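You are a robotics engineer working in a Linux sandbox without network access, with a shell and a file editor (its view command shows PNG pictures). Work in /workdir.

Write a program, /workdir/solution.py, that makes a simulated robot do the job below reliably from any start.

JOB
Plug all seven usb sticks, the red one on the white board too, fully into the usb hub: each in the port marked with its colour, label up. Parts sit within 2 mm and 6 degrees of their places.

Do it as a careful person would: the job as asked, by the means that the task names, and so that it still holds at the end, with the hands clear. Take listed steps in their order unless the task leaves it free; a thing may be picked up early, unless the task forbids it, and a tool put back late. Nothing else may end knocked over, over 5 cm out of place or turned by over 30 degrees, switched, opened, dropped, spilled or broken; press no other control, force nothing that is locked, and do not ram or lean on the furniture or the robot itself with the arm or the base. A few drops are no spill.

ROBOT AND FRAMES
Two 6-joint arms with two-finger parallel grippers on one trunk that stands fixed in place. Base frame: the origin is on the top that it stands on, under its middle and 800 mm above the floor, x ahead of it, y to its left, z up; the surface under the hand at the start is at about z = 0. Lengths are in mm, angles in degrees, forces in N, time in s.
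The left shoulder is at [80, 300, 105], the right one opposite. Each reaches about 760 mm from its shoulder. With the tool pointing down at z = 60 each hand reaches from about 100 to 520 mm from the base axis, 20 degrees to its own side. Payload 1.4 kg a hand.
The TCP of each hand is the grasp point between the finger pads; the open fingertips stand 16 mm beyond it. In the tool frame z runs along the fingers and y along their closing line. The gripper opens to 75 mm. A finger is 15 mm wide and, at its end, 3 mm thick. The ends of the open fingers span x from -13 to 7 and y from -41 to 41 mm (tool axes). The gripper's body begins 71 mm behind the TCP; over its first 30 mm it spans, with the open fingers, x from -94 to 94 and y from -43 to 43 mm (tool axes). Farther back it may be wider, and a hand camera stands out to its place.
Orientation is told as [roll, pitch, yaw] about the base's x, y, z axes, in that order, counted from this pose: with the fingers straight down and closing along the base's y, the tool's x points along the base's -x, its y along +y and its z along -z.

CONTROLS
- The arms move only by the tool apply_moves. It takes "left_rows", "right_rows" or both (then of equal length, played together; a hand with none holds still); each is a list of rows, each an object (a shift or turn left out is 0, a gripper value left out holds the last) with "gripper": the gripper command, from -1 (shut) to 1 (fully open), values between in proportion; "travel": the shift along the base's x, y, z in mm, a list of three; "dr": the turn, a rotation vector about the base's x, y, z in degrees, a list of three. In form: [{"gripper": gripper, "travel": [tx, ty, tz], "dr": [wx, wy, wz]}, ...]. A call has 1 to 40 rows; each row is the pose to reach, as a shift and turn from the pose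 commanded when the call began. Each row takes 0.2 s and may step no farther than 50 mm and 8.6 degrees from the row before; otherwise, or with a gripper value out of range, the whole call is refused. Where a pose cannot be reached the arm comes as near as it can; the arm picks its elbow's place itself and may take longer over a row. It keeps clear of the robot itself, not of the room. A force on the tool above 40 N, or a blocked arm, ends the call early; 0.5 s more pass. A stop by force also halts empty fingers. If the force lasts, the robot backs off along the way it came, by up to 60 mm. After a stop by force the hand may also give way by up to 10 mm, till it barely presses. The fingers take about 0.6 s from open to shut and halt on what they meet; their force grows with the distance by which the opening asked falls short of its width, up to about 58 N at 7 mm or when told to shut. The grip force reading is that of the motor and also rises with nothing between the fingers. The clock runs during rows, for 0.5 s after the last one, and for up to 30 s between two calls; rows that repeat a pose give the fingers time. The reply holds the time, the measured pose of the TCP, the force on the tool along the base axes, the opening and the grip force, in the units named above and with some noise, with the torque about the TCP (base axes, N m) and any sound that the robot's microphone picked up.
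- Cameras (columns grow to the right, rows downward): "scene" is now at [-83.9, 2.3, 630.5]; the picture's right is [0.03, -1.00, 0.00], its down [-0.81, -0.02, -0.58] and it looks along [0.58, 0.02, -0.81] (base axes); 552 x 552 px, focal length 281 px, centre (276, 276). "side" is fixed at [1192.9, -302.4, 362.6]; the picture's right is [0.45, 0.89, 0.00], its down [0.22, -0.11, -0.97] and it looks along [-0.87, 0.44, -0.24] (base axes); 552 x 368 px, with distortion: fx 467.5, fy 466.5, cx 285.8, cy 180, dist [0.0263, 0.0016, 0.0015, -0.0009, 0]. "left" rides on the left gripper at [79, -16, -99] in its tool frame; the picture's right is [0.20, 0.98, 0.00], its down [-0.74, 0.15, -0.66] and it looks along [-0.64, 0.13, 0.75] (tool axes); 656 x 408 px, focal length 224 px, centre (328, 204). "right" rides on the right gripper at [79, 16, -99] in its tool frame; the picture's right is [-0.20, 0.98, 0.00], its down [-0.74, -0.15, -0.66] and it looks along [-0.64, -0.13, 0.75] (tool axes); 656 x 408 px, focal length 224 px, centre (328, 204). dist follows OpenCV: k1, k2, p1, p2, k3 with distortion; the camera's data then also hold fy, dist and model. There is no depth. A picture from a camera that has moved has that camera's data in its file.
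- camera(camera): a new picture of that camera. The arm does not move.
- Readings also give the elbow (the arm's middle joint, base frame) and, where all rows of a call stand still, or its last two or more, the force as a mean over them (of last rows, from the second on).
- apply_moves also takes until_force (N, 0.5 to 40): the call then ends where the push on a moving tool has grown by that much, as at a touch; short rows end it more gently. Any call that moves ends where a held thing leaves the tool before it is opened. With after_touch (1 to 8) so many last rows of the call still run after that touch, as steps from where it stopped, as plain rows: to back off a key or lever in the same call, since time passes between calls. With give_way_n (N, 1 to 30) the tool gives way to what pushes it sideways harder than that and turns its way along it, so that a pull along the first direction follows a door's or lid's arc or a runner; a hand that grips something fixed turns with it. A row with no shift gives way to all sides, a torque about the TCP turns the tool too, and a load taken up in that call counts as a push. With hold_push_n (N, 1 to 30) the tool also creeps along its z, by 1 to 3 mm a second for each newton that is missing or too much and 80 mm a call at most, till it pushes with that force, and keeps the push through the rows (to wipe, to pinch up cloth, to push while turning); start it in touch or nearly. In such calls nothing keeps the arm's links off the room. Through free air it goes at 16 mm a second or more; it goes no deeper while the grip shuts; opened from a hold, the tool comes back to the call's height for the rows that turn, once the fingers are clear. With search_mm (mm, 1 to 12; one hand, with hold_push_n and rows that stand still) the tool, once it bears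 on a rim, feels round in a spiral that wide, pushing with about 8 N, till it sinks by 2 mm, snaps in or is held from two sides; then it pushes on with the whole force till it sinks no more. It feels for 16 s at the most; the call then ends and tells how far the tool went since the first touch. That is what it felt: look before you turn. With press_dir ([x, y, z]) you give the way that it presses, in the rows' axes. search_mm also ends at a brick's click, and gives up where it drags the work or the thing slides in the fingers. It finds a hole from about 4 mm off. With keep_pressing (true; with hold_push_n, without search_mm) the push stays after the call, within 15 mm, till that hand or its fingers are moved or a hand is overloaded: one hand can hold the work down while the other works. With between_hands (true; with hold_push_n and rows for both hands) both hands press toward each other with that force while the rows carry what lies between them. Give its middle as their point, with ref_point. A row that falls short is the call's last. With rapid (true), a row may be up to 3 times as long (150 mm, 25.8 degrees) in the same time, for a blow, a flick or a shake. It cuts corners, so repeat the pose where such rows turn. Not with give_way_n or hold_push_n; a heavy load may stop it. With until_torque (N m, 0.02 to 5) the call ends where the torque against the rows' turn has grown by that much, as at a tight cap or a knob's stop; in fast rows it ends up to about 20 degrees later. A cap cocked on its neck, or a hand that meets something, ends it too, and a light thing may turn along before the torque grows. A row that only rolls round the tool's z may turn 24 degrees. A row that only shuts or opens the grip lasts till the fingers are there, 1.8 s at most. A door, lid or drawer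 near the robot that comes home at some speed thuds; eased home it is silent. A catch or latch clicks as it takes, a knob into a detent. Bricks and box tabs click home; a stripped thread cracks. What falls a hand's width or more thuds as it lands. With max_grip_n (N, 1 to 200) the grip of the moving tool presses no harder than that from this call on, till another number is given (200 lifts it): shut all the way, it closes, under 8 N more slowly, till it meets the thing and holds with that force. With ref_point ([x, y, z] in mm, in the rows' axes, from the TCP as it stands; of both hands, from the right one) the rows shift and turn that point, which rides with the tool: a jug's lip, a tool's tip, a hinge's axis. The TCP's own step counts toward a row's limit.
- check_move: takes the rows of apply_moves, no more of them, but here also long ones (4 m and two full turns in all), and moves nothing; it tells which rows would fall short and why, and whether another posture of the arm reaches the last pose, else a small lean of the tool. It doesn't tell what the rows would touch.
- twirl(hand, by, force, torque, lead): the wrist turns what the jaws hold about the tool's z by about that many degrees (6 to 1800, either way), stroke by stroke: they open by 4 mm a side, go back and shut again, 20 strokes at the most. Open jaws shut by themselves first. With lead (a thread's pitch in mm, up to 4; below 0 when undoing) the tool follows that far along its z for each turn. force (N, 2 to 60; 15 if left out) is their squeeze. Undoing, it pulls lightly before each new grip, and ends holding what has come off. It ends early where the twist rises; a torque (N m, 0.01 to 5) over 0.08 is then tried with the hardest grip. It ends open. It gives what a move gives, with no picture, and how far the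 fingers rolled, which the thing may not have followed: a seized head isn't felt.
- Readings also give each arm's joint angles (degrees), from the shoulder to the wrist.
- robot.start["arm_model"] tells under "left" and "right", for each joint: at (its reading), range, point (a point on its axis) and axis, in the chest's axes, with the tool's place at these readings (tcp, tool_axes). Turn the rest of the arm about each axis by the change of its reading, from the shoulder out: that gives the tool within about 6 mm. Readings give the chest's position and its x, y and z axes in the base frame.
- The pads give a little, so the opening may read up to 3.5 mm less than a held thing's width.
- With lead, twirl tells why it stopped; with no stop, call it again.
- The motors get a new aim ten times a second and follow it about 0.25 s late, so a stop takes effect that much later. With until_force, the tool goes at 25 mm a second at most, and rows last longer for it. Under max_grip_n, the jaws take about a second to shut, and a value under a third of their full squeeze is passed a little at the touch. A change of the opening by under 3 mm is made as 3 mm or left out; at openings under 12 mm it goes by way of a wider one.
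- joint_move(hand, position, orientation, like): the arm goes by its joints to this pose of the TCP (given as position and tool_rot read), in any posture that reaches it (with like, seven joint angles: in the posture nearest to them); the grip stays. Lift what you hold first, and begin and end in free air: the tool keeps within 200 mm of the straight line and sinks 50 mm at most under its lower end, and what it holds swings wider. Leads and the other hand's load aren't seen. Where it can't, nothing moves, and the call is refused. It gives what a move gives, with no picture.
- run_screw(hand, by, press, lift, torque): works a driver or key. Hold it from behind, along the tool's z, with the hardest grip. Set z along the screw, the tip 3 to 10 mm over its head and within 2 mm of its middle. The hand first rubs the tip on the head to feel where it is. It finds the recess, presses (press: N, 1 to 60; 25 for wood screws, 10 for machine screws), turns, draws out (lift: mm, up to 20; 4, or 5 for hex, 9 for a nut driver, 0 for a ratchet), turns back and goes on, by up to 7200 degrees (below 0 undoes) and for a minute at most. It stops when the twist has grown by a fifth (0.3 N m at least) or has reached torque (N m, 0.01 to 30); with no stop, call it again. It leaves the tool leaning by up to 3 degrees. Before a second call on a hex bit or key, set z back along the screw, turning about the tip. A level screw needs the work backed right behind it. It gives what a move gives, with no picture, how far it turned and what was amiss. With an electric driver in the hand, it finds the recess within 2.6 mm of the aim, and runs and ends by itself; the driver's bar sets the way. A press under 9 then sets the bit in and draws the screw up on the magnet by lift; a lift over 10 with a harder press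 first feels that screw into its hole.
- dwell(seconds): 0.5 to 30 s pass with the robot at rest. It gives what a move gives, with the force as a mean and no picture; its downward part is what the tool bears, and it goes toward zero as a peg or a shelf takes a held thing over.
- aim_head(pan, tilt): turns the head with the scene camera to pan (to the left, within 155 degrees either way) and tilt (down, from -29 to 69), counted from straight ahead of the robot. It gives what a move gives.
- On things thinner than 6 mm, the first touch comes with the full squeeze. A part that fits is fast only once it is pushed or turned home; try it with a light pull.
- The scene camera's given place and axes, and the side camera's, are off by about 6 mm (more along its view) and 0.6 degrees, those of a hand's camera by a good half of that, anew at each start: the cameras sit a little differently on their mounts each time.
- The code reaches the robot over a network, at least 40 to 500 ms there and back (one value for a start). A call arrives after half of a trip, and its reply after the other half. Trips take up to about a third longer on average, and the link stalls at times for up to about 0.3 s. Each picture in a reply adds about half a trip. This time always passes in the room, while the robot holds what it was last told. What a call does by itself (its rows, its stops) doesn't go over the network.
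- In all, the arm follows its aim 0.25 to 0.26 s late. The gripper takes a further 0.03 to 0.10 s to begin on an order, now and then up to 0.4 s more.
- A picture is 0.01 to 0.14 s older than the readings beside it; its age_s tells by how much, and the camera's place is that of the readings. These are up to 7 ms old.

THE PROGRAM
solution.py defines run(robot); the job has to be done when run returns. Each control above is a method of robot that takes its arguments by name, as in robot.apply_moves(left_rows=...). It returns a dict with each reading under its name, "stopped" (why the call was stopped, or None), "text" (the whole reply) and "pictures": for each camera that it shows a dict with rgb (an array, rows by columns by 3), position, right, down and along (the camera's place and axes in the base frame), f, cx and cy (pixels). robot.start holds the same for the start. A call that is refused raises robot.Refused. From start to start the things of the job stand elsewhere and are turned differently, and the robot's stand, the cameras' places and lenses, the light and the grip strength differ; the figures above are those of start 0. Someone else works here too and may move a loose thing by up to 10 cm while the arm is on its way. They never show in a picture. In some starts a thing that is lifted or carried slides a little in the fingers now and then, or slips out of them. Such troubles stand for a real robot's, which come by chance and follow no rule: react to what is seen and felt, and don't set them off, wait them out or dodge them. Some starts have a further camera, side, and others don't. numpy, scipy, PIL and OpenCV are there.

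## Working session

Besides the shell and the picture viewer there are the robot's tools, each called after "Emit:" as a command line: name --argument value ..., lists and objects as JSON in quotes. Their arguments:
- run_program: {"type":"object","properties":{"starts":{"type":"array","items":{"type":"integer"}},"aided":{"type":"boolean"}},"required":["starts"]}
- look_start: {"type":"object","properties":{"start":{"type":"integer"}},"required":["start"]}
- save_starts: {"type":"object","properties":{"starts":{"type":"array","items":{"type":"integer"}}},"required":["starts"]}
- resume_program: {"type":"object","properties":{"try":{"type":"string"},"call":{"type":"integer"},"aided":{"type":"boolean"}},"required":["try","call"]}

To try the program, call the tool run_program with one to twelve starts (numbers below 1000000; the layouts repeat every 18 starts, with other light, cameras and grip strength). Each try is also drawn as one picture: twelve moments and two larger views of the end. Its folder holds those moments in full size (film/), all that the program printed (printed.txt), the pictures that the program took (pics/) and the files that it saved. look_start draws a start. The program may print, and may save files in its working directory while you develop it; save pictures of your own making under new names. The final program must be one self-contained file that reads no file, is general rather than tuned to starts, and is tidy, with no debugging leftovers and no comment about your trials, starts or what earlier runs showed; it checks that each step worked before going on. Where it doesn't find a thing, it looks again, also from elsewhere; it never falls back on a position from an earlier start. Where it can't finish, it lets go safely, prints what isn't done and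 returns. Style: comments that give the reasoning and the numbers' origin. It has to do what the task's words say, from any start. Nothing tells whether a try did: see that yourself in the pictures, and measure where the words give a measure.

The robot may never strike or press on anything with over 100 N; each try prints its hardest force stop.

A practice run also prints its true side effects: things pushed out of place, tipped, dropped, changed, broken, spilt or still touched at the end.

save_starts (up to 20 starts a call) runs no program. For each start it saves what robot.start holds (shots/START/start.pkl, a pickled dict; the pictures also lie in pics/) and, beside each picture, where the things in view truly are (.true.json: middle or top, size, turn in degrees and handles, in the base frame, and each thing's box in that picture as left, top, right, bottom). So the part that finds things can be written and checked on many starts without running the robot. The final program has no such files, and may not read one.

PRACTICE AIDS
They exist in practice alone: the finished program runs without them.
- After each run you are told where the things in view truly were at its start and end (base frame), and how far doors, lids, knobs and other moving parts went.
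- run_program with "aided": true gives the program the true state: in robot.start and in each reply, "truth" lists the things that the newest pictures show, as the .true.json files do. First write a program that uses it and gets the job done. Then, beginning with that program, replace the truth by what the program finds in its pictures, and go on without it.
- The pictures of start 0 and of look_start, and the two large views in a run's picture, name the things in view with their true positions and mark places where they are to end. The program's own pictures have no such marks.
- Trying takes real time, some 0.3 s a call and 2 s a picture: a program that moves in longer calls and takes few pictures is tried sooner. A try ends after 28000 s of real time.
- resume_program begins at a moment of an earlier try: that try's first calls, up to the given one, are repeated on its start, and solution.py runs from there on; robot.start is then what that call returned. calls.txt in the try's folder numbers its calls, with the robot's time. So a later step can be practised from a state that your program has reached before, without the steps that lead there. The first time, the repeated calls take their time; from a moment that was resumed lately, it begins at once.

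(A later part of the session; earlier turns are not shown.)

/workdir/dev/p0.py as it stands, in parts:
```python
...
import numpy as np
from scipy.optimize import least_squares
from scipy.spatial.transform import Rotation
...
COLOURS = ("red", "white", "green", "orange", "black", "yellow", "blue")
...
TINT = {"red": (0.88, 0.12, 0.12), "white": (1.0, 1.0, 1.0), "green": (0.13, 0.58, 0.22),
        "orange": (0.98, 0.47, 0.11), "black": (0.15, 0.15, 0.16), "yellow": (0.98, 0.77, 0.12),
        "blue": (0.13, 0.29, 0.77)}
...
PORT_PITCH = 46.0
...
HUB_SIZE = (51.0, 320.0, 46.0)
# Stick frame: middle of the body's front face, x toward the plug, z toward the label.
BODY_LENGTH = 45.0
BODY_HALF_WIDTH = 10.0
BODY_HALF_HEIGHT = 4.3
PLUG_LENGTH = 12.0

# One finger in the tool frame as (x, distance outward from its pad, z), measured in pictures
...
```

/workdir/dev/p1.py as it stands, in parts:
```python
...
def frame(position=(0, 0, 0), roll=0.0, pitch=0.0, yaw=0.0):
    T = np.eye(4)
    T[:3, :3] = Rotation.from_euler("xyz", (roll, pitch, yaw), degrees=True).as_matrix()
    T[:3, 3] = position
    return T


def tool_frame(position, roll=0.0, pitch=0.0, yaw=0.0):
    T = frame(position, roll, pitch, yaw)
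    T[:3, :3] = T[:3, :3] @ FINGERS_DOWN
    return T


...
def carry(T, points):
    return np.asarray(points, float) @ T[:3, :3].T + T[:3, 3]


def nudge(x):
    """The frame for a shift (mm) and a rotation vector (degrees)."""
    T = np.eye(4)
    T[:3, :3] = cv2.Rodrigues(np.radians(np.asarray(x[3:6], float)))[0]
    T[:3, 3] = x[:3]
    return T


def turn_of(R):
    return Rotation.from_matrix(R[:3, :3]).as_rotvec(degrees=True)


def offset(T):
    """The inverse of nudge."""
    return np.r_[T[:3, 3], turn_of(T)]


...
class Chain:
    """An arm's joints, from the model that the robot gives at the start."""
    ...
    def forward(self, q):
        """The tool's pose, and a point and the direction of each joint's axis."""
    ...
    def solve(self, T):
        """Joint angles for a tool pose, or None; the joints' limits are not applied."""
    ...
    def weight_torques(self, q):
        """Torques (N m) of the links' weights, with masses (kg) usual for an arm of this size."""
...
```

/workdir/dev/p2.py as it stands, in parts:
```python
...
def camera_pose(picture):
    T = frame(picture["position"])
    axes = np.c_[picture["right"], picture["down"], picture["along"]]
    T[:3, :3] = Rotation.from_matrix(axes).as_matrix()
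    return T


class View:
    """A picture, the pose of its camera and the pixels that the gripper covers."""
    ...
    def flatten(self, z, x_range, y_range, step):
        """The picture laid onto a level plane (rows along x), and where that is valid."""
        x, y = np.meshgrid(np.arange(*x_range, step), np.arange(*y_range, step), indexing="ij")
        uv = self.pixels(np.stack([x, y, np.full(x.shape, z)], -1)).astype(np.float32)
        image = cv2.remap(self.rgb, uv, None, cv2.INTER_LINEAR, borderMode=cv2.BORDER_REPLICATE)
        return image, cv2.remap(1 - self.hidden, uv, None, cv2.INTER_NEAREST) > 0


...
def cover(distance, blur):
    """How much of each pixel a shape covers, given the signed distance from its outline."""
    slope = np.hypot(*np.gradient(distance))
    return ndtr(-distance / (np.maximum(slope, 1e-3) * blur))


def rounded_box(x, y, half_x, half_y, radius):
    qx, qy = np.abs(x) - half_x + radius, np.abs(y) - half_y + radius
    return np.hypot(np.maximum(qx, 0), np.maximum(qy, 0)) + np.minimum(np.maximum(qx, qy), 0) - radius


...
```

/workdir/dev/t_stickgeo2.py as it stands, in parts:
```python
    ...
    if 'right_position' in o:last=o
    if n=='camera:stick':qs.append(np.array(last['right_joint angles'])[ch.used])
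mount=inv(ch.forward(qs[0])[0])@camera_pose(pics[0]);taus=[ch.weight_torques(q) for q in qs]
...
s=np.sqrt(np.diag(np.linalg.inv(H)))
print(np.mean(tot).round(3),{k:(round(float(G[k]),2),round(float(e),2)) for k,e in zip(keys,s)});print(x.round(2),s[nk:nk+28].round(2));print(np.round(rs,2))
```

```bash
cd /workdir; cat > /tmp/a.py <<'E'
import pickle
for p in('p0','p1','p2'):exec(open(f'/workdir/dev/{p}.py').read())
np.set_printoptions(suppress=True,linewidth=150)
for run in('002','003','004'):
  L=pickle.load(open(f'runs/{run}_start0/log.pkl','rb'));st=L[0][2]
  for side in('left','right'):
    ch=Chain(st['arm_model'][side],np.array(st['chest position']));M0=None
    for n,k,o in L:
        if side+'_position' in o:last=o
        if side in o.get('pictures',{}):
            q=np.array(last[side+'_joint angles'])[ch.used];C=camera_pose(o['pictures'][side])
            Tr=tool_frame(last[side+'_position'],*last[side+'_tool_rot'])
            M=inv(Tr)@C
            if M0 is None:M0=M
            if run=='004' or n=='start':print(run,side,n,M[:3,3].round(1),turn_of(M@inv(M0)).round(2),'fk',gap(ch.forward(q)[0],Tr).round(2),'ik',np.round(ch.solve(Tr)-q,2) if ch.solve(Tr) is not None else None, o['pictures'][side].get('age_s'))
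print({k:v for k,v in o['pictures']['right'].items() if k!='rgb'});print(st['arm_model']['left'])
E
python3 /tmp/a.py
```

```text
002 left start [  79.   -17.7 -100.6] [0. 0. 0.] fk [-0.61 -0.33 -0.5   0.01  0.11  0.  ] ik [-0.05  0.04 -0.2   0.05 -0.01 -0.06] 0.103
002 right start [ 80.   16.  -99.6] [0. 0. 0.] fk [ 0.17  0.05  0.04 -0.02 -0.    0.1 ] ik [-0.03 -0.04  0.07 -0.03 -0.02  0.07] 0.111
003 left start [  79.   -17.7 -100.6] [0. 0. 0.] fk [-0.61 -0.33 -0.5   0.01  0.11  0.  ] ik [-0.05  0.04 -0.2   0.05 -0.01 -0.06] 0.103
003 right start [ 80.   16.  -99.6] [0. 0. 0.] fk [ 0.17  0.05  0.04 -0.02 -0.    0.1 ] ik [-0.03 -0.04  0.07 -0.03 -0.02  0.07] 0.111
004 left start [  79.   -17.7 -100.6] [0. 0. 0.] fk [-0.61 -0.33 -0.5   0.01  0.11  0.  ] ik [-0.05  0.04 -0.2   0.05 -0.01 -0.06] 0.103
004 right start [ 80.   16.  -99.6] [0. 0. 0.] fk [ 0.17  0.05  0.04 -0.02 -0.    0.1 ] ik [-0.03 -0.04  0.07 -0.03 -0.02  0.07] 0.111
004 right camera:stick [ 78.3  17.7 -99.4] [-0.14 -0.05  0.  ] fk [-0.31 -0.44 -0.04 -0.08  0.02  0.  ] ik [ 0.    0.05 -0.06 -0.05 -0.06  0.  ] 0.115
004 right camera:stick [ 78.5  18.1 -99.7] [-0.15 -0.    0.16] fk [-0.22 -0.02  0.04 -0.01 -0.01 -0.  ] ik [-0.02  0.06 -0.04  0.   -0.01 -0.03] 0.112
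004 right camera:stick [ 79.   17.7 -99.3] [-0.01 -0.04  0.15] fk [-0.06  0.31  0.16  0.03 -0.03 -0.1 ] ik [-0.04 -0.    0.05 -0.01  0.01 -0.14] 0.106
004 right camera:stick [ 78.   17.2 -99. ] [-0.15 -0.07  0.04] fk [-0.63 -0.16 -0.11 -0.09  0.05  0.07] ik [-0.08  0.05 -0.08 -0.05 -0.05 -0.02] 0.107
004 right camera:stick [ 79.6  17.  -99.3] [ 0.01 -0.26  0.06] fk [ 0.08  0.37  0.23  0.1  -0.1  -0.  ] ik [-0.03  0.07 -0.03  0.1   0.03 -0.03] 0.127
004 right camera:stick [ 79.7  17.5 -99.4] [-0.14 -0.02  0.06] fk [-0.52  0.14 -0.41 -0.    0.08  0.04] ik [-0.04  0.   -0.09  0.02  0.03 -0.01] 0.111
004 right camera:stick [ 79.7  17.2 -99.5] [-0.12 -0.18 -0.  ] fk [-0.48  0.09 -0.01 -0.02  0.06 -0.  ] ik [-0.03  0.04 -0.07 -0.02  0.01 -0.04] 0.126
004 right camera:stick [ 79.   18.3 -99.2] [-0.2  -0.09  0.04] fk [ 0.06 -0.34 -0.32 -0.01  0.02 -0.07] ik [ 0.05  0.   -0.07  0.06 -0.   -0.02] 0.107
004 right camera:stick [ 79.6  14.9 -99.5] [-0.11 -0.1  -0.02] fk [ 0.11 -0.07  0.14  0.04 -0.11 -0.  ] ik [ 0.02  0.11 -0.02  0.03 -0.02  0.02] 0.114
004 right camera:stick [ 79.1  15.  -99.7] [ 0.08 -0.09  0.05] fk [-0.04 -0.09 -0.16 -0.01  0.01 -0.  ] ik [ 0.01 -0.   -0.04  0.02  0.    0.01] 0.114
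004 right camera:stick [ 79.5  14.9 -99.9] [-0.17 -0.07  0.06] fk [-0.03  0.17  0.31  0.08 -0.07 -0.07] ik [-0.05  0.11  0.01 -0.04  0.02 -0.12] 0.1
004 right camera:stick [  79.8   15.7 -100.1] [-0.07 -0.05  0.09] fk [-0.12 -0.26  0.06 -0.03  0.05 -0.06] ik [ 0.04  0.01  0.01 -0.08  0.01 -0.02] 0.113
004 right camera:stick [ 78.9  18.1 -99.3] [-0.13 -0.02  0.12] fk [-0.11 -0.15  0.23 -0.08 -0.03 -0.  ] ik [-0.02  0.02  0.01 -0.03 -0.08 -0.02] 0.097
004 right camera:stick [ 78.8  18.2 -98.1] [-0.22 -0.18  0.11] fk [-0.01 -0.    0.17 -0.01 -0.04 -0.06] ik [-0.01  0.06 -0.05  0.05 -0.01 -0.07] 0.107
004 right camera:stick [ 79.7  17.1 -99.4] [ 0.01 -0.14  0.02] fk [-0.07 -0.19 -0.1  -0.04  0.01 -0.  ] ik [ 0.01  0.01 -0.04  0.01 -0.04  0.  ] 0.112
004 right camera:stick [ 78.4  17.8 -99.1] [-0.08 -0.02  0.07] fk [-0.33 -0.22 -0.5  -0.04  0.03 -0.05] ik [ 0.01  0.05 -0.21  0.13 -0.03 -0.05] 0.114
{'position': array([ 523.5, -296.8,  127.3]), 'right': array([-0.8796, -0.4666,  0.0922]), 'down': array([-0.1877,  0.5186,  0.8342]), 'along': array([-0.4371,  0.7164, -0.5438]), 'f': 224.2, 'cx': 328.0, 'cy': 204.0, 'age_s': 0.114}
{'at': [0.37, 25.57, 0.0, 76.25, 79.35, 89.61, 0.46], 'range': [[-148.0, 173.0], [-88.0, 118.0], [0.0, 0.0], [2.0, 175.0], [-88.0, 88.0], [2.0, 178.0], [-118.0, 118.0]], 'point': [[60.0, 300.0, -40.9], [80.0, 299.8, 0.0], [80.0, 299.8, 0.0], [193.9, 299.1, 238.2], [446.0, 297.5, 246.7], [484.0, 297.3, 171.9], [443.8, 297.3, 137.5]], 'axis': [[0.0, 0.0, -1.0], [0.0064, 1.0, 0.0], [0.0, 0.0, 0.0], [0.0064, 1.0, 0.0], [0.0064, 1.0, 0.0], [0.9998, -0.0064, -0.0205], [0.0205, 0.0067, 0.9998]], 'slides': [False, False, False, False, False, False, False], 'tcp': [397.1, 296.4, 7.4], 'tool_axes': [[-0.9998, -0.0016, 0.0205], [-0.0017, 1.0, -0.0066], [-0.0205,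 -0.0067, -0.9998]]}
```

```bash
cd /workdir; sed -i "s/qs.append(np.array(last\['right_joint angles'\])\[ch.used\])/qs.append(ch.solve(tool_frame(last['right_position'],*last['right_tool_rot'])))/" dev/t_stickgeo2.py; sed -i "s/^print(np.mean(tot)/print(np.diff(qs,axis=0).round(0),(mount@nudge(x[6:12]))[:3,3]);print(np.mean(tot)/" dev/t_stickgeo2.py; python3 dev/t_stickgeo2.py | tail -38
```

```text
 [-2.0000e-03 -6.5600e-01  7.5500e-01 -9.9378e+01]
 [ 0.0000e+00  0.0000e+00  0.0000e+00  1.0000e+00]]
[[ -14.    2.    7.   -5.  -19.  -14.]
 [  15.   10.   -8.   -4.   19.   51.]
 [ -11.   -8.    4.   13.  -15.  -73.]
 [   4.   36.  -48.    2.   16.   76.]
 [  -6.  -12.   22.  -23.  -15.   -4.]
 [   3.   23.  -37.   26.   14.   36.]
 [  -2.  -20.   30.  -14.  -19.  -66.]
 [   1.  -51.   44.   12.   19.  159.]
 [  23.    4.    6.   -4.   19.   24.]
 [ -15.   -8.    4.   -1.   -9.    3.]
 [  11.    2.   -3.   -7.    9.  -39.]
 [ -31.   63.  -73.   16.  -19. -164.]
 [  -8.    1.    4.   -3.  -19.   -9.]
 [  10.    9.  -12.   -0.   18.   46.]
 [  -7.   -6.    7.    8.  -13.  -63.]] [  78.42133527   14.42751616 -101.15918464]
0.196 {'L': (43.61, 0.22), 'hw': (9.44, 0.05), 'hb': (3.95, 0.05), 'rt': (7.2, 0.1), 'rf': (2.81, 0.16), 'e': (0.49, 0.04), 'xl': (-16.78, 0.09), 'll': (13.35, 0.07), 'lw': (6.8, 0.03), 'xh': (-38.95, 0.19), 'yh': (3.03, 0.05), 'rh': (1.16, 0.04), 'pl': (13.25, 0.11), 'pw': (5.68, 0.05), 'xp': (7.37, 0.09), 'yp': (2.99, 0.05), 'hx': (0.76, 0.06), 'hy': (0.93, 0.06), 'blur': (0.62, 0.01)}
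[ 0.14  0.01 -1.45 -0.25  0.48 -0.22 -3.26  1.59 -0.98  0.11  0.04  0.16
 -0.01  0.34  1.4  -0.16 -0.03  0.18 -0.03 -0.51 -0.43  0.37 -0.24  0.24
 -0.04  0.09 -0.12 -0.02] [0.07 0.21 0.65 0.19 0.08 0.38 0.81 0.81 0.9  0.13 0.24 0.27 0.02 0.15
 0.29 0.3  0.28 0.27 0.2  0.29 0.29 0.2  0.34 0.31 0.2  0.28 0.31 0.2 ]
[[ 0.11 -0.25 -0.21  0.05 -0.   -0.04]
 [ 0.24 -0.43 -0.47  0.04  0.11 -0.06]
 [ 0.18 -0.27  0.22  0.04 -0.04  0.13]
 [-0.36  0.89 -0.13 -0.07 -0.05 -0.03]
 [ 0.18  0.9  -0.03  0.03 -0.    0.07]
 [-0.25 -0.    0.25  0.05 -0.08 -0.12]
 [-0.92 -0.07  0.   -0.02 -0.06  0.02]
 [ 0.44 -0.45  0.44 -0.01 -0.05  0.06]
 [ 0.28 -1.05 -0.24  0.03  0.05 -0.07]
 [-0.45  1.32  0.33  0.03 -0.    0.12]
 [ 0.08 -0.58  0.06  0.05  0.03  0.01]
 [-0.24  0.26 -0.04 -0.05  0.02 -0.07]
 [ 0.25 -0.6   0.18  0.01 -0.01  0.03]
 [-0.75 -0.51 -0.41  0.03 -0.01 -0.02]
 [ 0.42  0.34 -0.26 -0.04  0.02  0.06]
 [-0.06  0.72  0.04 -0.04 -0.01 -0.08]]
```

```bash
cd /workdir; cat > /tmp/a.py <<'E'
import pickle
for p in('p0','p1','p2'):exec(open(f'/workdir/dev/{p}.py').read())
np.set_printoptions(suppress=True,linewidth=190)
for run,side in(('003','left'),('004','right')):
    L=pickle.load(open(f'runs/{run}_start0/log.pkl','rb'));st=L[0][2]
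    ch=Chain(st['arm_model'][side],np.array(st['chest position']))
    rd=lambda o:tool_frame(o[side+'_position'],*o[side+'_tool_rot'])
    cmd=rd(st);q0=ch.solve(cmd)
    for n,k,o in L[1:]:
        if side+'_rows' in k and n.startswith('apply'):
            r=k[side+'_rows'][-1];c=cmd.copy();c[:3,:3]=nudge(np.r_[0,0,0,r['dr']])[:3,:3]@cmd[:3,:3];c[:3,3]+=r['travel'];cmd=c
            q=ch.solve(rd(o));qc=ch.solve(cmd)
            if qc is None or q is None:print('none');continue
            print(n[12:20].ljust(8),'dq',(q-q0).round(0),'cmd-q',(qc-q).round(2),'tau',ch.weight_torques(q).round(1),'F',o[side+'_force'],(o['stopped'] or '')[:20]);q0=q
            if o['stopped']:cmd=rd(o)
E
python3 /tmp/a.py
```

```text
         dq [24. -6. -3.  8. -0. 23.] cmd-q [ 16.2    7.55 -20.01  12.17   0.57  16.4 ] tau [0.  7.4 4.7 0.2 0.  0. ] F [1.6, -0.5, -0.1] 
none
         dq [-10. -32.  40.  -9.   1.  -9.] cmd-q [ 46.49  13.65 -28.88  15.75   1.14  46.69] tau [0.  3.1 4.8 0.2 0.  0. ] F [2.1, -1.9, 1.2] 
         dq [ -1.  -1.  10. -10.   0.  -1.] cmd-q [ 47.59  11.63 -26.47  15.42   0.94  47.48] tau [0.  2.9 4.7 0.2 0.  0. ] F [2.3, -1.7, 1.2] 
         dq [  2. -16.   3.  -7.  -1. -18.] cmd-q [ 54.03  20.43 -30.82  16.91  16.96  51.93] tau [0.  1.3 5.2 0.6 0.  0. ] F [0.5, 0.0, -0.1] 
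         dq [ 0. -0.  9. -9. -1. -0.] cmd-q [ 53.87  19.12 -29.35  16.4   17.73  51.67] tau [0.  1.3 5.2 0.6 0.  0. ] F [1.2, -2.0, 2.1] 
         dq [ -7.  27. -30.  35.  -3.  24.] cmd-q [ 42.6    7.33 -25.25  13.11  -7.97  44.89] tau [ 0.   4.3  4.5 -0.1  0.   0. ] F [-0.3, -0.2, -0.7] 
         dq [-1.  2.  6. -6. -1.  1.] cmd-q [ 42.59   3.53 -20.8   11.72  -9.48  44.69] tau [ 0.   4.5  4.4 -0.1  0.   0. ] F [2.7, -0.9, 1.0] 
         dq [ 29. -10.   6.  -9.   5.  15.] cmd-q [ 34.33  25.54 -44.43  20.13  -1.27  36.93] tau [0.  3.4 4.7 0.2 0.  0. ] F [1.7, -0.8, 2.0] 
         dq [-1.  1.  8. -9.  0. -0.] cmd-q [ 34.95  22.68 -40.8   19.71  -0.87  37.27] tau [0.  3.4 4.6 0.2 0.  0. ] F [0.3, -0.7, 0.6] 
         dq [  7. -15.   4.  -8.   8. -15.] cmd-q [ 35.79  32.24 -46.31  23.68   8.66  38.07] tau [ 0.   1.9  5.2  0.6 -0.   0. ] F [-0.2, -1.2, -0.4] 
         dq [ 0.  0.  9. -9. -0. -0.] cmd-q [ 35.85  30.62 -44.62  23.61   8.44  38.27] tau [ 0.   1.9  5.1  0.6 -0.   0. ] F [0.0, -1.3, 1.9] 
         dq [-16.  23. -29.  37. -17.  19.] cmd-q [ 35.62  17.13 -37.15  13.54  -6.76  38.59] tau [ 0.   4.3  4.5 -0.1  0.1  0. ] F [-0.2, -0.1, -2.2] 
         dq [-1.  2.  7. -8. -0. -0.] cmd-q [ 36.35  13.37 -32.24  12.14  -6.63  38.94] tau [ 0.   4.4  4.4 -0.1  0.1  0. ] F [0.2, 0.0, 1.0] 
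         dq [24.  1. -9. -3.  9.  9.] cmd-q [ 25.23  37.43 -69.01  32.71  -1.14  27.63] tau [0.  4.9 4.7 0.2 0.  0. ] F [-2.1, 3.2, -0.9] 
         dq [ 0.  2.  6. -9.  1.  0.] cmd-q [ 24.94  30.74 -58.2   29.14  -1.07  27.26] tau [0.  5.1 4.6 0.2 0.  0. ] F [0.4, 0.1, 1.3] 
         dq [  7. -13.   6.  -9.  12. -15.] cmd-q [ 24.12  37.8  -62.95  32.9    4.65  26.97] tau [ 0.   3.8  5.1  0.5 -0.1  0. ] F [-0.9, 2.7, -1.1] 
         dq [-0.  1.  7. -9. -0. -0.] cmd-q [ 24.2   33.9  -57.31  31.34   4.58  26.84] tau [ 0.   3.8  5.   0.5 -0.1  0. ] F [0.9, -3.1, 1.9] 
         dq [-16.  16. -26.  36. -24.  19.] cmd-q [ 27.34  29.72 -59.32  24.5   -4.69  30.23] tau [ 0.   5.6  4.6 -0.   0.1  0. ] F [-1.7, 0.6, -1.5] 
         dq [ 0.  2.  7. -8. -0.  0.] cmd-q [ 27.18  23.58 -49.13  20.01  -4.72  30.24] tau [ 0.   5.7  4.5 -0.   0.1  0. ] F [-0.7, -0.2, 1.1] 
none
none
none
none
none
none
         dq [  9. -16.  21.  -6.   0.   8.] cmd-q [ 0.1  -0.45  0.44 -0.58  0.19  0.4 ] tau [0.  6.2 4.7 0.2 0.  0. ] F [4.1, 0.6, 2.0] 
         dq [ 18.  -8.  16.  -9.  -0. -11.] cmd-q [ 0.18 -0.43  0.24 -0.33  0.27 -0.02] tau [0.  5.  4.7 0.2 0.  0. ] F [2.0, 0.7, 0.7] 
         dq [ 10.  -9.   8.  -0.  -0. -79.] cmd-q [ 0.16 -0.08  0.13  0.55 -0.1  -0.15] tau [0.  3.8 4.7 0.2 0.  0. ] F [1.7, 0.2, 1.0] 
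         dq [-14.   2.   7.  -5. -19. -14.] cmd-q [-0.26  0.34  0.14 -0.15 -0.17 -0.38] tau [0.  3.8 4.5 0.1 0.1 0. ] F [-1.3, -1.9, 0.8] 
         dq [15. 10. -8. -4. 19. 51.] cmd-q [ 0.15  0.25 -0.33  0.43  0.2   0.22] tau [0.  5.2 4.5 0.2 0.  0. ] F [-2.7, -3.3, -1.2] 
         dq [-11.  -8.   4.  13. -15. -73.] cmd-q [-1.74  0.24 -0.43  1.8  -0.66 -5.91] tau [ 0.   4.   4.4 -0.   0.1  0. ] F [-0.4, 0.0, -0.1] 
         dq [  4.  36. -48.   2.  16.  76.] cmd-q [-0.63 -0.96  1.37 -0.52 -1.3  -4.23] tau [ 0.   9.2  4.8  0.2 -0.   0. ] F [-3.2, -3.3, -1.1] 
         dq [ -6. -12.  22. -23. -15.  -4.] cmd-q [-0.81 -1.17  1.45 -0.6  -1.56 -4.57] tau [0.  7.8 4.9 0.5 0.1 0. ] F [4.2, 2.9, 1.2] 
         dq [  3.  23. -37.  26.  14.  36.] cmd-q [-0.1  -1.46  2.73 -2.04 -0.52 -3.79] tau [ 0.  10.4  4.8  0.2  0.   0. ] F [-4.9, -3.4, -1.5] 
         dq [ -2. -20.  30. -14. -19. -66.] cmd-q [-1.07 -0.68  0.55  0.69 -1.52 -4.99] tau [0.  8.2 4.8 0.3 0.1 0. ] F [3.9, 3.8, -0.1] 
         dq [ 15. -41.  37.   8.  19.  88.] cmd-q [-0.15 -1.69  0.62  0.06 -0.2  -3.94] tau [0.  2.6 4.7 0.2 0.  0. ] F [2.6, 1.4, 2.0] 
         dq [-13. -10.   6.   4.  -0.  71.] cmd-q [ 0.54 -0.71  0.15  0.14  1.02 -2.75] tau [0.  1.2 4.7 0.2 0.  0. ] F [-1.2, 1.2, -0.3] 
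         dq [23.  4.  6. -4. 19. 24.] cmd-q [ 0.57 -0.18  0.19 -0.07  1.55 -2.86] tau [ 0.   1.5  4.5  0.  -0.1  0. ] F [1.3, 0.5, 0.9] 
         dq [-15.  -8.   4.  -1.  -9.   3.] cmd-q [-16.3   -5.66   3.27   0.3   -7.51  -4.32] tau [ 0.   0.6  4.7  0.1 -0.   0. ] F [0.3, -0.3, 0.8] 
         dq [ 11.   2.  -3.  -7.   9. -39.] cmd-q [-13.33  -1.57   0.14   1.57  -7.39  -1.16] tau [ 0.   1.1  4.8  0.3 -0.1  0. ] F [1.1, 0.6, -0.6] 
none
         dq [ -31.   63.  -73.   16.  -19. -164.] cmd-q [ 0.69 -0.43  1.66 -2.95  7.85 12.07] tau [ 0.   9.4  4.7  0.2 -0.   0. ] F [2.1, 0.5, 0.3] 
         dq [ -8.   1.   4.  -3. -19.  -9.] cmd-q [ 0.65 -0.75  1.68 -3.45  6.91 13.35] tau [0.  9.5 4.7 0.1 0.1 0. ] F [5.7, 1.1, 1.8] 
         dq [ 10.   9. -12.  -0.  18.  46.] cmd-q [-0.12  5.89 -8.83  6.57  7.12 12.01] tau [ 0.  10.5  4.8  0.2  0.   0. ] F [-4.4, -0.6, -1.1] 
         dq [ -7.  -6.   7.   8. -13. -63.] cmd-q [-1.14 -4.25  5.58 -4.14  3.68  1.37] tau [ 0.   9.7  4.5 -0.   0.1  0. ] F [-0.5, 0.6, -0.3] 
```

```bash
cd /workdir
python3 - <<'E'
s=open('/workdir/dev/p0.py').read()
s=s.replace('''BODY_LENGTH = 45.0
BODY_HALF_WIDTH = 10.0
BODY_HALF_HEIGHT = 4.3
PLUG_LENGTH = 12.0
''','''BODY_LENGTH = 43.7
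BODY_HALF_WIDTH = 9.45
BODY_HALF_HEIGHT = 4.0
PLUG_LENGTH = 13.2
PLUG_HALF_WIDTH = 5.7
PLUG_HALF_HEIGHT = 2.25
STICK_MIDDLE = (PLUG_LENGTH - BODY_LENGTH) / 2
''')
s=s.replace("import least_squares","import least_squares, linear_sum_assignment")
open('/workdir/dev/p0.py','w').write(s)
s=open('/workdir/dev/p2.py').read()
s+='''
def find_hub(view):
    """The hub's rough pose and the order of its colours from a far picture, or None.

    The picture is laid onto the plane of the hub's top, where the hub is a row of seven
    labels that all differ in colour.
    """
    step, x_range, y_range = 2.0, (60, 560), (-450, 450)
    image, _ = view.flatten(HUB_SIZE[2], x_range, y_range, step)
    x, y = np.meshgrid(np.arange(-14, 15, step), np.arange(-22, 23, step), indexing="ij")
    label = cover(rounded_box(x, y, 9.0, 17.0, 1.0), 1.0)[..., None]
    scores = np.array([cv2.matchTemplate(image, (0.55 + label * (np.array(TINT[c]) - 0.55)).astype(np.float32),
                                         cv2.TM_CCOEFF_NORMED) for c in COLOURS])
    # Correlation alone takes any dark patch for a deep colour, so the hue has to agree, too.
    colour = cv2.blur(image, (13, 5))[7:-7, 11:-11]
    colour = colour / (colour.max(2, keepdims=True) + 1)
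    tints = np.array([np.array(TINT[c]) / max(TINT[c]) for c in COLOURS])
    scores -= 0.6 * np.linalg.norm(colour - tints[:, None, None], axis=-1).astype(np.float32)
    slots = (3 - np.arange(7)) * PORT_PITCH / step
    best = (-np.inf, None)
    for yaw in np.arange(-20, 21, 1.0):
        shifts = np.outer(slots, (np.cos(np.radians(yaw)), -np.sin(np.radians(yaw))))
        total = sum(cv2.warpAffine(scores.max(0), np.c_[np.eye(2), -shift], scores.shape[:0:-1], borderValue=-1)
                    for shift in shifts)
        at = np.array(cv2.minMaxLoc(total)[3])
        cells = np.clip(np.round(at + shifts).astype(int), 0, np.array(scores.shape[:0:-1]) - 1)
        table = scores[:, cells[:, 1], cells[:, 0]].T
        chosen = linear_sum_assignment(-table)
        if table[chosen].mean() > best[0]:
            middle = (x_range[0] + (at[1] + 7) * step, y_range[0] + (at[0] + 11) * step, 0)
            best = (table[chosen].mean(), frame(middle, yaw=yaw) @ frame((-14.26, 0, 0)),
                    tuple(COLOURS[k] for k in chosen[1]))
    return best
'''
open('/workdir/dev/p2.py','w').write(s)
E
cat > dev/lib.py <<'E'
import os;os.environ.setdefault('OPENBLAS_NUM_THREADS','1')
import pickle,sys,json,glob,time
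for _p in sorted(glob.glob('/workdir/dev/p[0-9].py')):exec(compile(open(_p).read(),_p,'exec'))
np.set_printoptions(suppress=True,linewidth=190)
def rpy(T):return Rotation.from_matrix(T[:3,:3]).as_euler('xyz',degrees=True)
def show(T):return np.r_[T[:3,3],rpy(T)].round(2)
E
cat > /tmp/a.py <<'E'
exec(open('/workdir/dev/lib.py').read())
for s in range(18):
    p=pickle.load(open(f'shots/{s}/start.pkl','rb'))['pictures']['scene'];t=time.time()
    r=find_hub(View(p,camera_pose(p)));print(s,round(r[0],2),show(r[1]),r[2]==COLOURS or r[2],round(time.time()-t,2))
E
python3 /tmp/a.py
```

```text
0 -0.08 [277.88 169.98   0.     0.     0.    -8.  ] ('orange', 'black', 'blue', 'white', 'red', 'green', 'yellow') 0.27
1 -0.09 [216.16 183.45   0.     0.     0.   -14.  ] ('white', 'red', 'blue', 'orange', 'black', 'yellow', 'green') 0.22
2 -0.01 [221.85 221.74   0.     0.     0.    -7.  ] ('orange', 'black', 'blue', 'white', 'red', 'green', 'yellow') 0.21
3 -0.14 [303.85 170.26   0.     0.     0.     7.  ] ('white', 'blue', 'red', 'orange', 'yellow', 'green', 'black') 0.2
4 -0.07 [212.23  33.69   0.     0.     0.   -15.  ] ('white', 'red', 'blue', 'orange', 'black', 'yellow', 'green') 0.22
5 -0.1 [220.23 137.69   0.     0.     0.   -15.  ] ('white', 'red', 'black', 'orange', 'green', 'yellow', 'blue') 0.24
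6 0.44 [211.74 130.25   0.     0.     0.    -1.  ] True 0.2
7 0.43 [257.74 135.75   0.     0.     0.     1.  ] True 0.2
8 0.33 [209.74 184.     0.     0.     0.     0.  ] ('blue', 'red', 'white', 'green', 'orange', 'black', 'yellow') 0.23
9 -0.09 [268.29 -61.93   0.     0.     0.    16.  ] ('green', 'orange', 'black', 'yellow', 'blue', 'red', 'white') 0.22
10 0.31 [269.74 120.     0.     0.     0.     0.  ] ('blue', 'red', 'white', 'green', 'orange', 'black', 'yellow') 0.24
11 -0.02 [183.85 119.74   0.     0.     0.    -7.  ] ('orange', 'black', 'blue', 'white', 'red', 'green', 'yellow') 0.23
12 -0.05 [223.85 123.74   0.     0.     0.    -7.  ] ('red', 'black', 'blue', 'white', 'orange', 'green', 'yellow') 0.22
13 -0.01 [161.92 128.23   0.     0.     0.    -9.  ] ('orange', 'green', 'blue', 'white', 'red', 'black', 'yellow') 0.22
14 -0.11 [210.23 175.69   0.     0.     0.   -15.  ] ('white', 'red', 'blue', 'orange', 'black', 'yellow', 'green') 0.23
15 -0.11 [258.16 128.55   0.     0.     0.    14.  ] ('white', 'red', 'green', 'orange', 'black', 'yellow', 'blue') 0.23
16 -0.08 [225.85 125.74   0.     0.     0.    -7.  ] ('white', 'black', 'blue', 'red', 'orange', 'green', 'yellow') 0.23
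17 -0.09 [226.23  79.69   0.     0.     0.   -15.  ] ('white', 'red', 'blue', 'orange', 'black', 'yellow', 'green') 0.24
```

```bash
cd /workdir; cat > /tmp/a.py <<'E'
exec(open('/workdir/dev/lib.py').read())
o=[]
for s in range(18):
    p=pickle.load(open(f'shots/{s}/start.pkl','rb'))['pictures']['scene']
    V=View(p,camera_pose(p));im,_=V.flatten(46,(130,330),(-180,400),1);o.append(im[::-1,::-1])
cv2.imwrite('/tmp/m.png',np.vstack([np.hstack(o[i:i+3]) for i in range(0,18,3)])[...,::-1])
E
python3 /tmp/a.py
```

```text
[ WARN:0@0.465] global loadsave.cpp:1063 imwrite_ Unsupported depth image for selected encoder is fallbacked to CV_8U.
```

View /tmp/m.png

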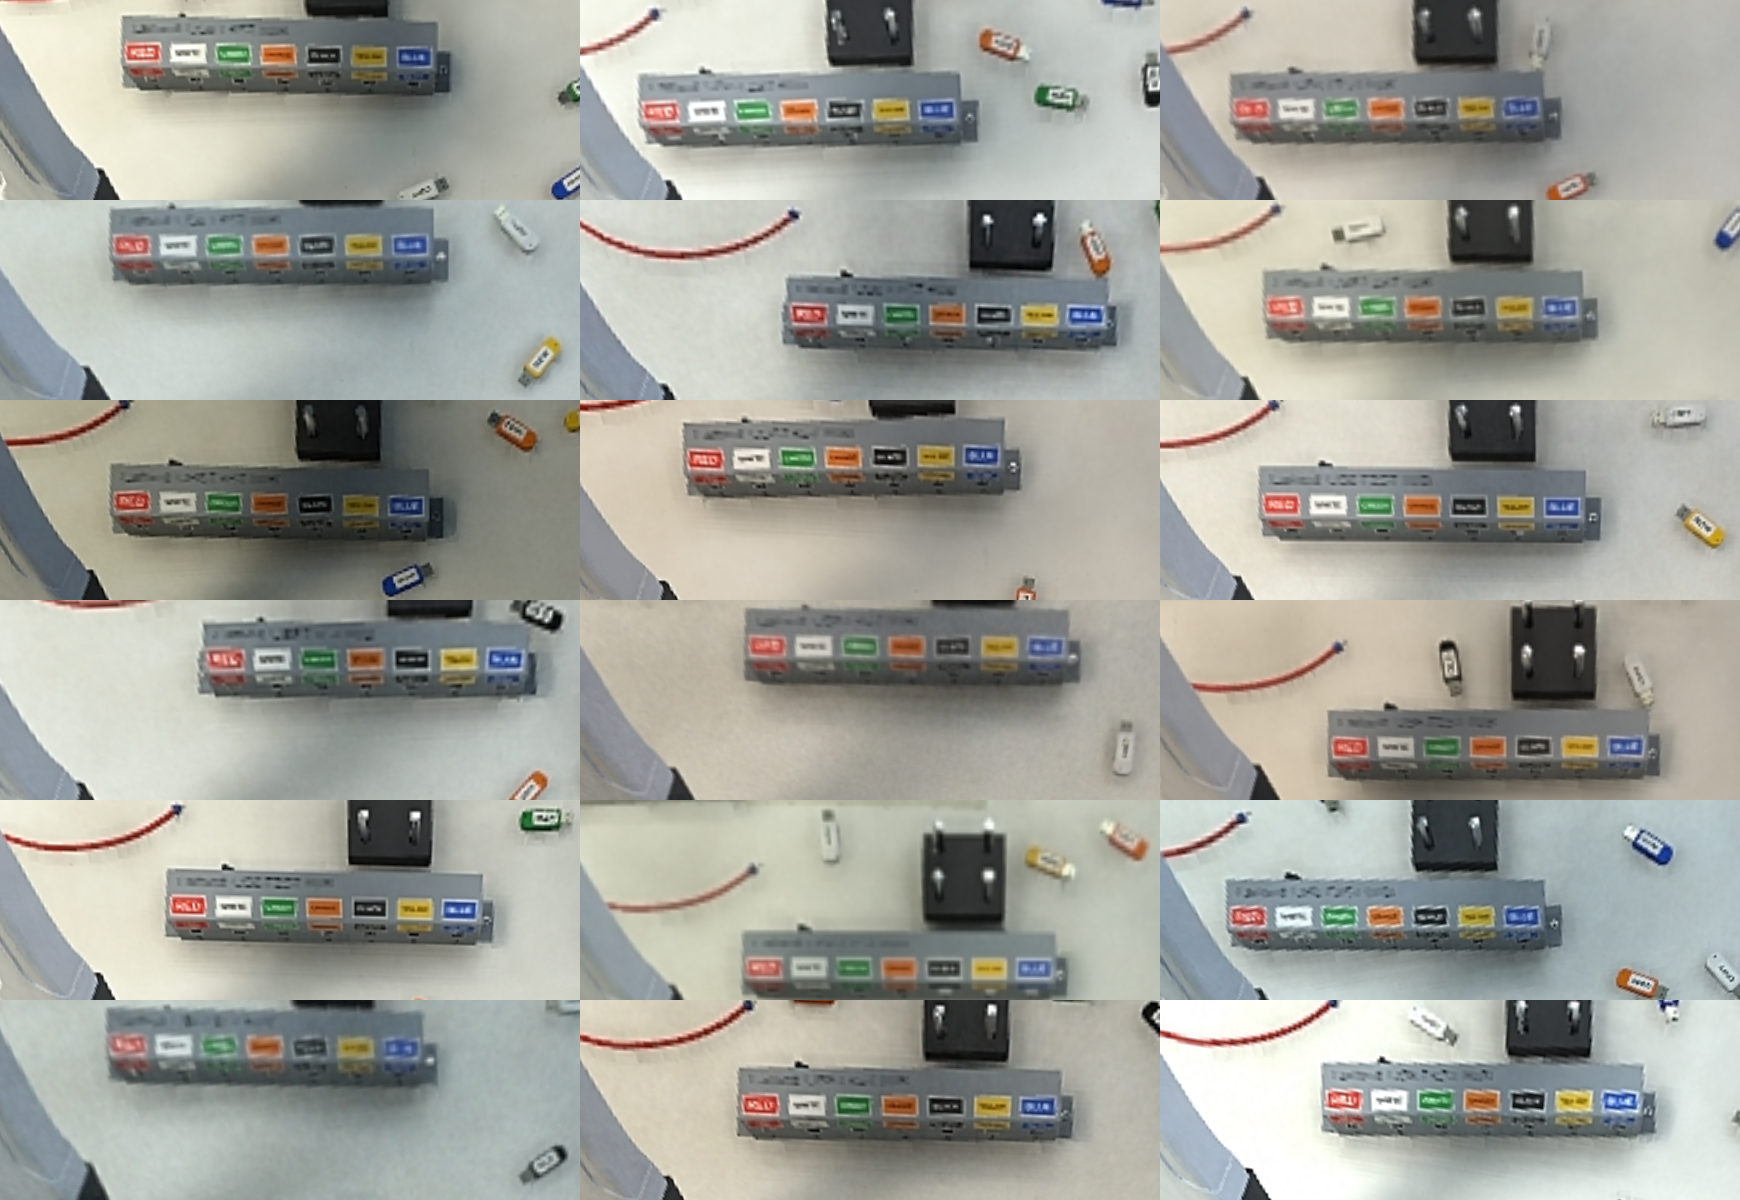

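```bash
cd /workdir; python3 - <<'E'
s=open('/workdir/dev/p2.py').read()
s=s[:s.index('def find_hub(view)')]+'''def find_hub(view):
    """The hub's rough pose and the order of its colours from a far picture, or None.

    The picture is laid onto the plane of the hub's top. There the hub is a row of seven
    labels, each of another colour, in front of a grey strip that serves to cancel the light.
    """
    step, corner = 2.0, np.array([60, -450])
    image, _ = view.flatten(HUB_SIZE[2], (corner[0], 560), (corner[1], 450), step)
    mean = np.log(cv2.blur(image, (13, 7)) + 5)
    contrast = mean - np.roll(cv2.blur(mean, (15, 1)), -10, 0)
    # White letters cover a fifth of a label; the hub's grey is 0.55 of white.
    expected = np.log((0.2 + 0.75 * np.array([TINT[c] for c in COLOURS], np.float32)) / 0.55)
    scores = np.exp(-((contrast - expected[:, None, None]) ** 2).sum(-1) / 0.5)
    size = scores.shape[:0:-1]
    best = (0.0, None)
    for yaw in np.arange(-20, 21):
        shifts = np.outer((3 - np.arange(7)) * PORT_PITCH / step, frame(yaw=yaw)[1::-1, 1])
        slots = np.array([[cv2.warpAffine(score, np.c_[np.eye(2), -shift], size) for score in scores]
                          for shift in shifts])
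        u, v = cv2.minMaxLoc(slots.max(0).sum(0) + slots.max(1).sum(0))[3]
        chosen = linear_sum_assignment(-slots[:, :, v, u])
        score = slots[:, :, v, u][chosen].mean()
        if score > best[0]:
            pose = frame((*(corner + step * np.array([v, u])), 0), yaw=yaw) @ frame((-14.26, 0, 0))
            best = (score, (pose, tuple(COLOURS[k] for k in chosen[1])))
    return best
'''
open('/workdir/dev/p2.py','w').write(s)
E
cat > /tmp/a.py <<'E'
exec(open('/workdir/dev/lib.py').read())
for s in range(18):
    p=pickle.load(open(f'shots/{s}/start.pkl','rb'))['pictures']['scene'];t=time.time()
    r=find_hub(View(p,camera_pose(p)));print(s,round(r[0],2),show(r[1][0]),r[1][1]==COLOURS or r[1][1],round(time.time()-t,2))
E
python3 /tmp/a.py
```

```text
0 0.8 [259.74 116.25   0.     0.     0.    -1.  ] True 1.01
1 0.77 [203.74 178.     0.     0.     0.     0.  ] True 0.96
2 0.79 [205.74 172.     0.     0.     0.     0.  ] True 0.91
3 0.78 [269.74 126.     0.     0.     0.     0.  ] True 0.74
4 0.86 [199.74  28.     0.     0.     0.     0.  ] True 1.53
5 0.77 [207.74 134.     0.     0.     0.     0.  ] ('orange', 'white', 'green', 'red', 'black', 'yellow', 'blue') 1.25
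6 0.78 [211.74  90.25   0.     0.     0.    -1.  ] ('white', 'green', 'orange', 'black', 'yellow', 'blue', 'red') 0.86
7 0.84 [257.74 141.75   0.     0.     0.     1.  ] True 1.03
8 0.81 [209.74 142.25   0.     0.     0.    -1.  ] True 1.31
9 0.8 [255.74  28.     0.     0.     0.     0.  ] True 1.2
10 0.76 [267.74  70.     0.     0.     0.     0.  ] ('orange', 'white', 'green', 'red', 'black', 'yellow', 'blue') 1.04
11 0.84 [167.74  68.     0.     0.     0.     0.  ] True 1.11
12 0.86 [207.74  70.25   0.     0.     0.    -1.  ] True 1.31
13 0.79 [147.74  80.     0.     0.     0.     0.  ] True 1.75
14 0.84 [197.74 170.     0.     0.     0.     0.  ] True 1.56
15 0.72 [267.74 134.     0.     0.     0.     0.  ] True 1.53
16 0.86 [209.74  86.     0.     0.     0.     0.  ] True 1.54
17 0.83 [215.74  72.     0.     0.     0.     0.  ] True 0.8
```

```bash
cd /workdir; cat > /tmp/a.py <<'E'
exec(open('/workdir/dev/lib.py').read())
A=[]
for s in range(18):
    p=pickle.load(open(f'shots/{s}/start.pkl','rb'))['pictures']['scene'];V=View(p,camera_pose(p))
    H=find_hub(V)[1][0]
    if s==6:H=H@frame((0,46,0))
    image,_=V.flatten(46,(60,560),(-450,450),2);mean=np.log(cv2.blur(image,(13,7))+5);c=mean-np.roll(cv2.blur(mean,(15,1)),-10,0)
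    P=carry(H,[(14.26,(3-k)*46,0) for k in range(7)]);ij=np.round((P[:,:2]-(60,-450))/2).astype(int);A.append(c[ij[:,0],ij[:,1]])
A=np.array(A);print(A.mean(0).round(2));print(A.std(0).round(2));print(np.log((0.2 + 0.75 * np.array([TINT[c] for c in COLOURS])) / 0.55).round(2));print((np.exp(A.mean(0))/np.exp(A.mean(0)[1]).mean()).round(2))
E
python3 /tmp/a.py
```

```text
[[ 0.44 -0.15 -0.24]
 [ 0.45  0.4   0.36]
 [-0.31  0.09 -0.3 ]
 [ 0.42 -0.15 -0.71]
 [-0.52 -0.55 -0.6 ]
 [ 0.39  0.17 -0.66]
 [-0.36 -0.21  0.16]]
[[0.04 0.09 0.1 ]
 [0.03 0.04 0.03]
 [0.08 0.03 0.06]
 [0.04 0.04 0.06]
 [0.08 0.08 0.08]
 [0.04 0.03 0.06]
 [0.07 0.04 0.03]]
[[ 0.45 -0.64 -0.64]
 [ 0.55  0.55  0.55]
 [-0.61  0.14 -0.41]
 [ 0.53  0.   -0.67]
 [-0.57 -0.57 -0.54]
 [ 0.53  0.35 -0.64]
 [-0.61 -0.28  0.35]]
[[1.03 0.58 0.53]
 [1.05 1.   0.95]
 [0.49 0.73 0.5 ]
 [1.01 0.57 0.33]
 [0.4  0.39 0.37]
 [0.99 0.79 0.34]
 [0.47 0.54 0.79]]
```

```bash
cd /workdir; python3 - <<'E'
s=open('/workdir/dev/p2.py').read()
a=s.index("    # White letters cover a fifth");b=s.index("    size = scores.shape")
s=s[:a]+'''    # White letters cover 0.2 to 0.5 of a label, and the hub's grey is 0.66 of white.
    tints = np.array([TINT[c] for c in COLOURS], np.float32)[:, None, None]
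    scores = np.max([np.exp(-((contrast - np.log((white + (1 - white) * tints) / 0.66)) ** 2).sum(-1) / 0.2)
                     for white in (0.2, 0.35, 0.5)], 0)
'''+s[b:]
s=s.replace("for yaw in np.arange(-20, 21):\n        shifts","for yaw in np.arange(-15, 16):\n        shifts")
open('/workdir/dev/p2.py','w').write(s)
E
cat > /tmp/a.py <<'E'
exec(open('/workdir/dev/lib.py').read())
for s in range(18):
    p=pickle.load(open(f'shots/{s}/start.pkl','rb'))['pictures']['scene'];t=time.time()
    r=find_hub(View(p,camera_pose(p)));print(s,round(r[0],2),show(r[1][0]),r[1][1]==COLOURS or r[1][1],round(time.time()-t,2))
E
python3 /tmp/a.py
```

```text
0 0.94 [261.74 128.     0.     0.     0.     0.  ] True 0.77
1 0.93 [207.74 185.75   0.     0.     0.     1.  ] True 0.72
2 0.95 [209.74 177.75   0.     0.     0.     1.  ] True 0.7
3 0.94 [271.74 135.75   0.     0.     0.     1.  ] True 0.67
4 0.95 [203.74  40.     0.     0.     0.     0.  ] True 0.59
5 0.96 [209.74 143.75   0.     0.     0.     1.  ] True 0.65
6 0.95 [215.74 138.     0.     0.     0.     0.  ] True 0.59
7 0.95 [257.74 140.     0.     0.     0.     0.  ] True 0.61
8 0.96 [207.74 132.     0.     0.     0.     0.  ] True 0.59
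9 0.94 [255.74  29.75   0.     0.     0.     1.  ] True 0.62
10 0.95 [269.74  79.75   0.     0.     0.     1.  ] True 0.55
11 0.95 [169.74  63.75   0.     0.     0.     1.  ] True 0.56
12 0.95 [205.74  78.     0.     0.     0.     0.  ] True 0.61
13 0.95 [149.74  83.75   0.     0.     0.     1.  ] True 0.65
14 0.96 [197.74 178.     0.     0.     0.     0.  ] True 0.95
15 0.93 [269.74 140.     0.     0.     0.     0.  ] True 0.69
16 0.95 [213.74  88.25   0.     0.     0.    -1.  ] True 0.83
17 0.94 [217.74  84.     0.     0.     0.     0.  ] True 0.78
```

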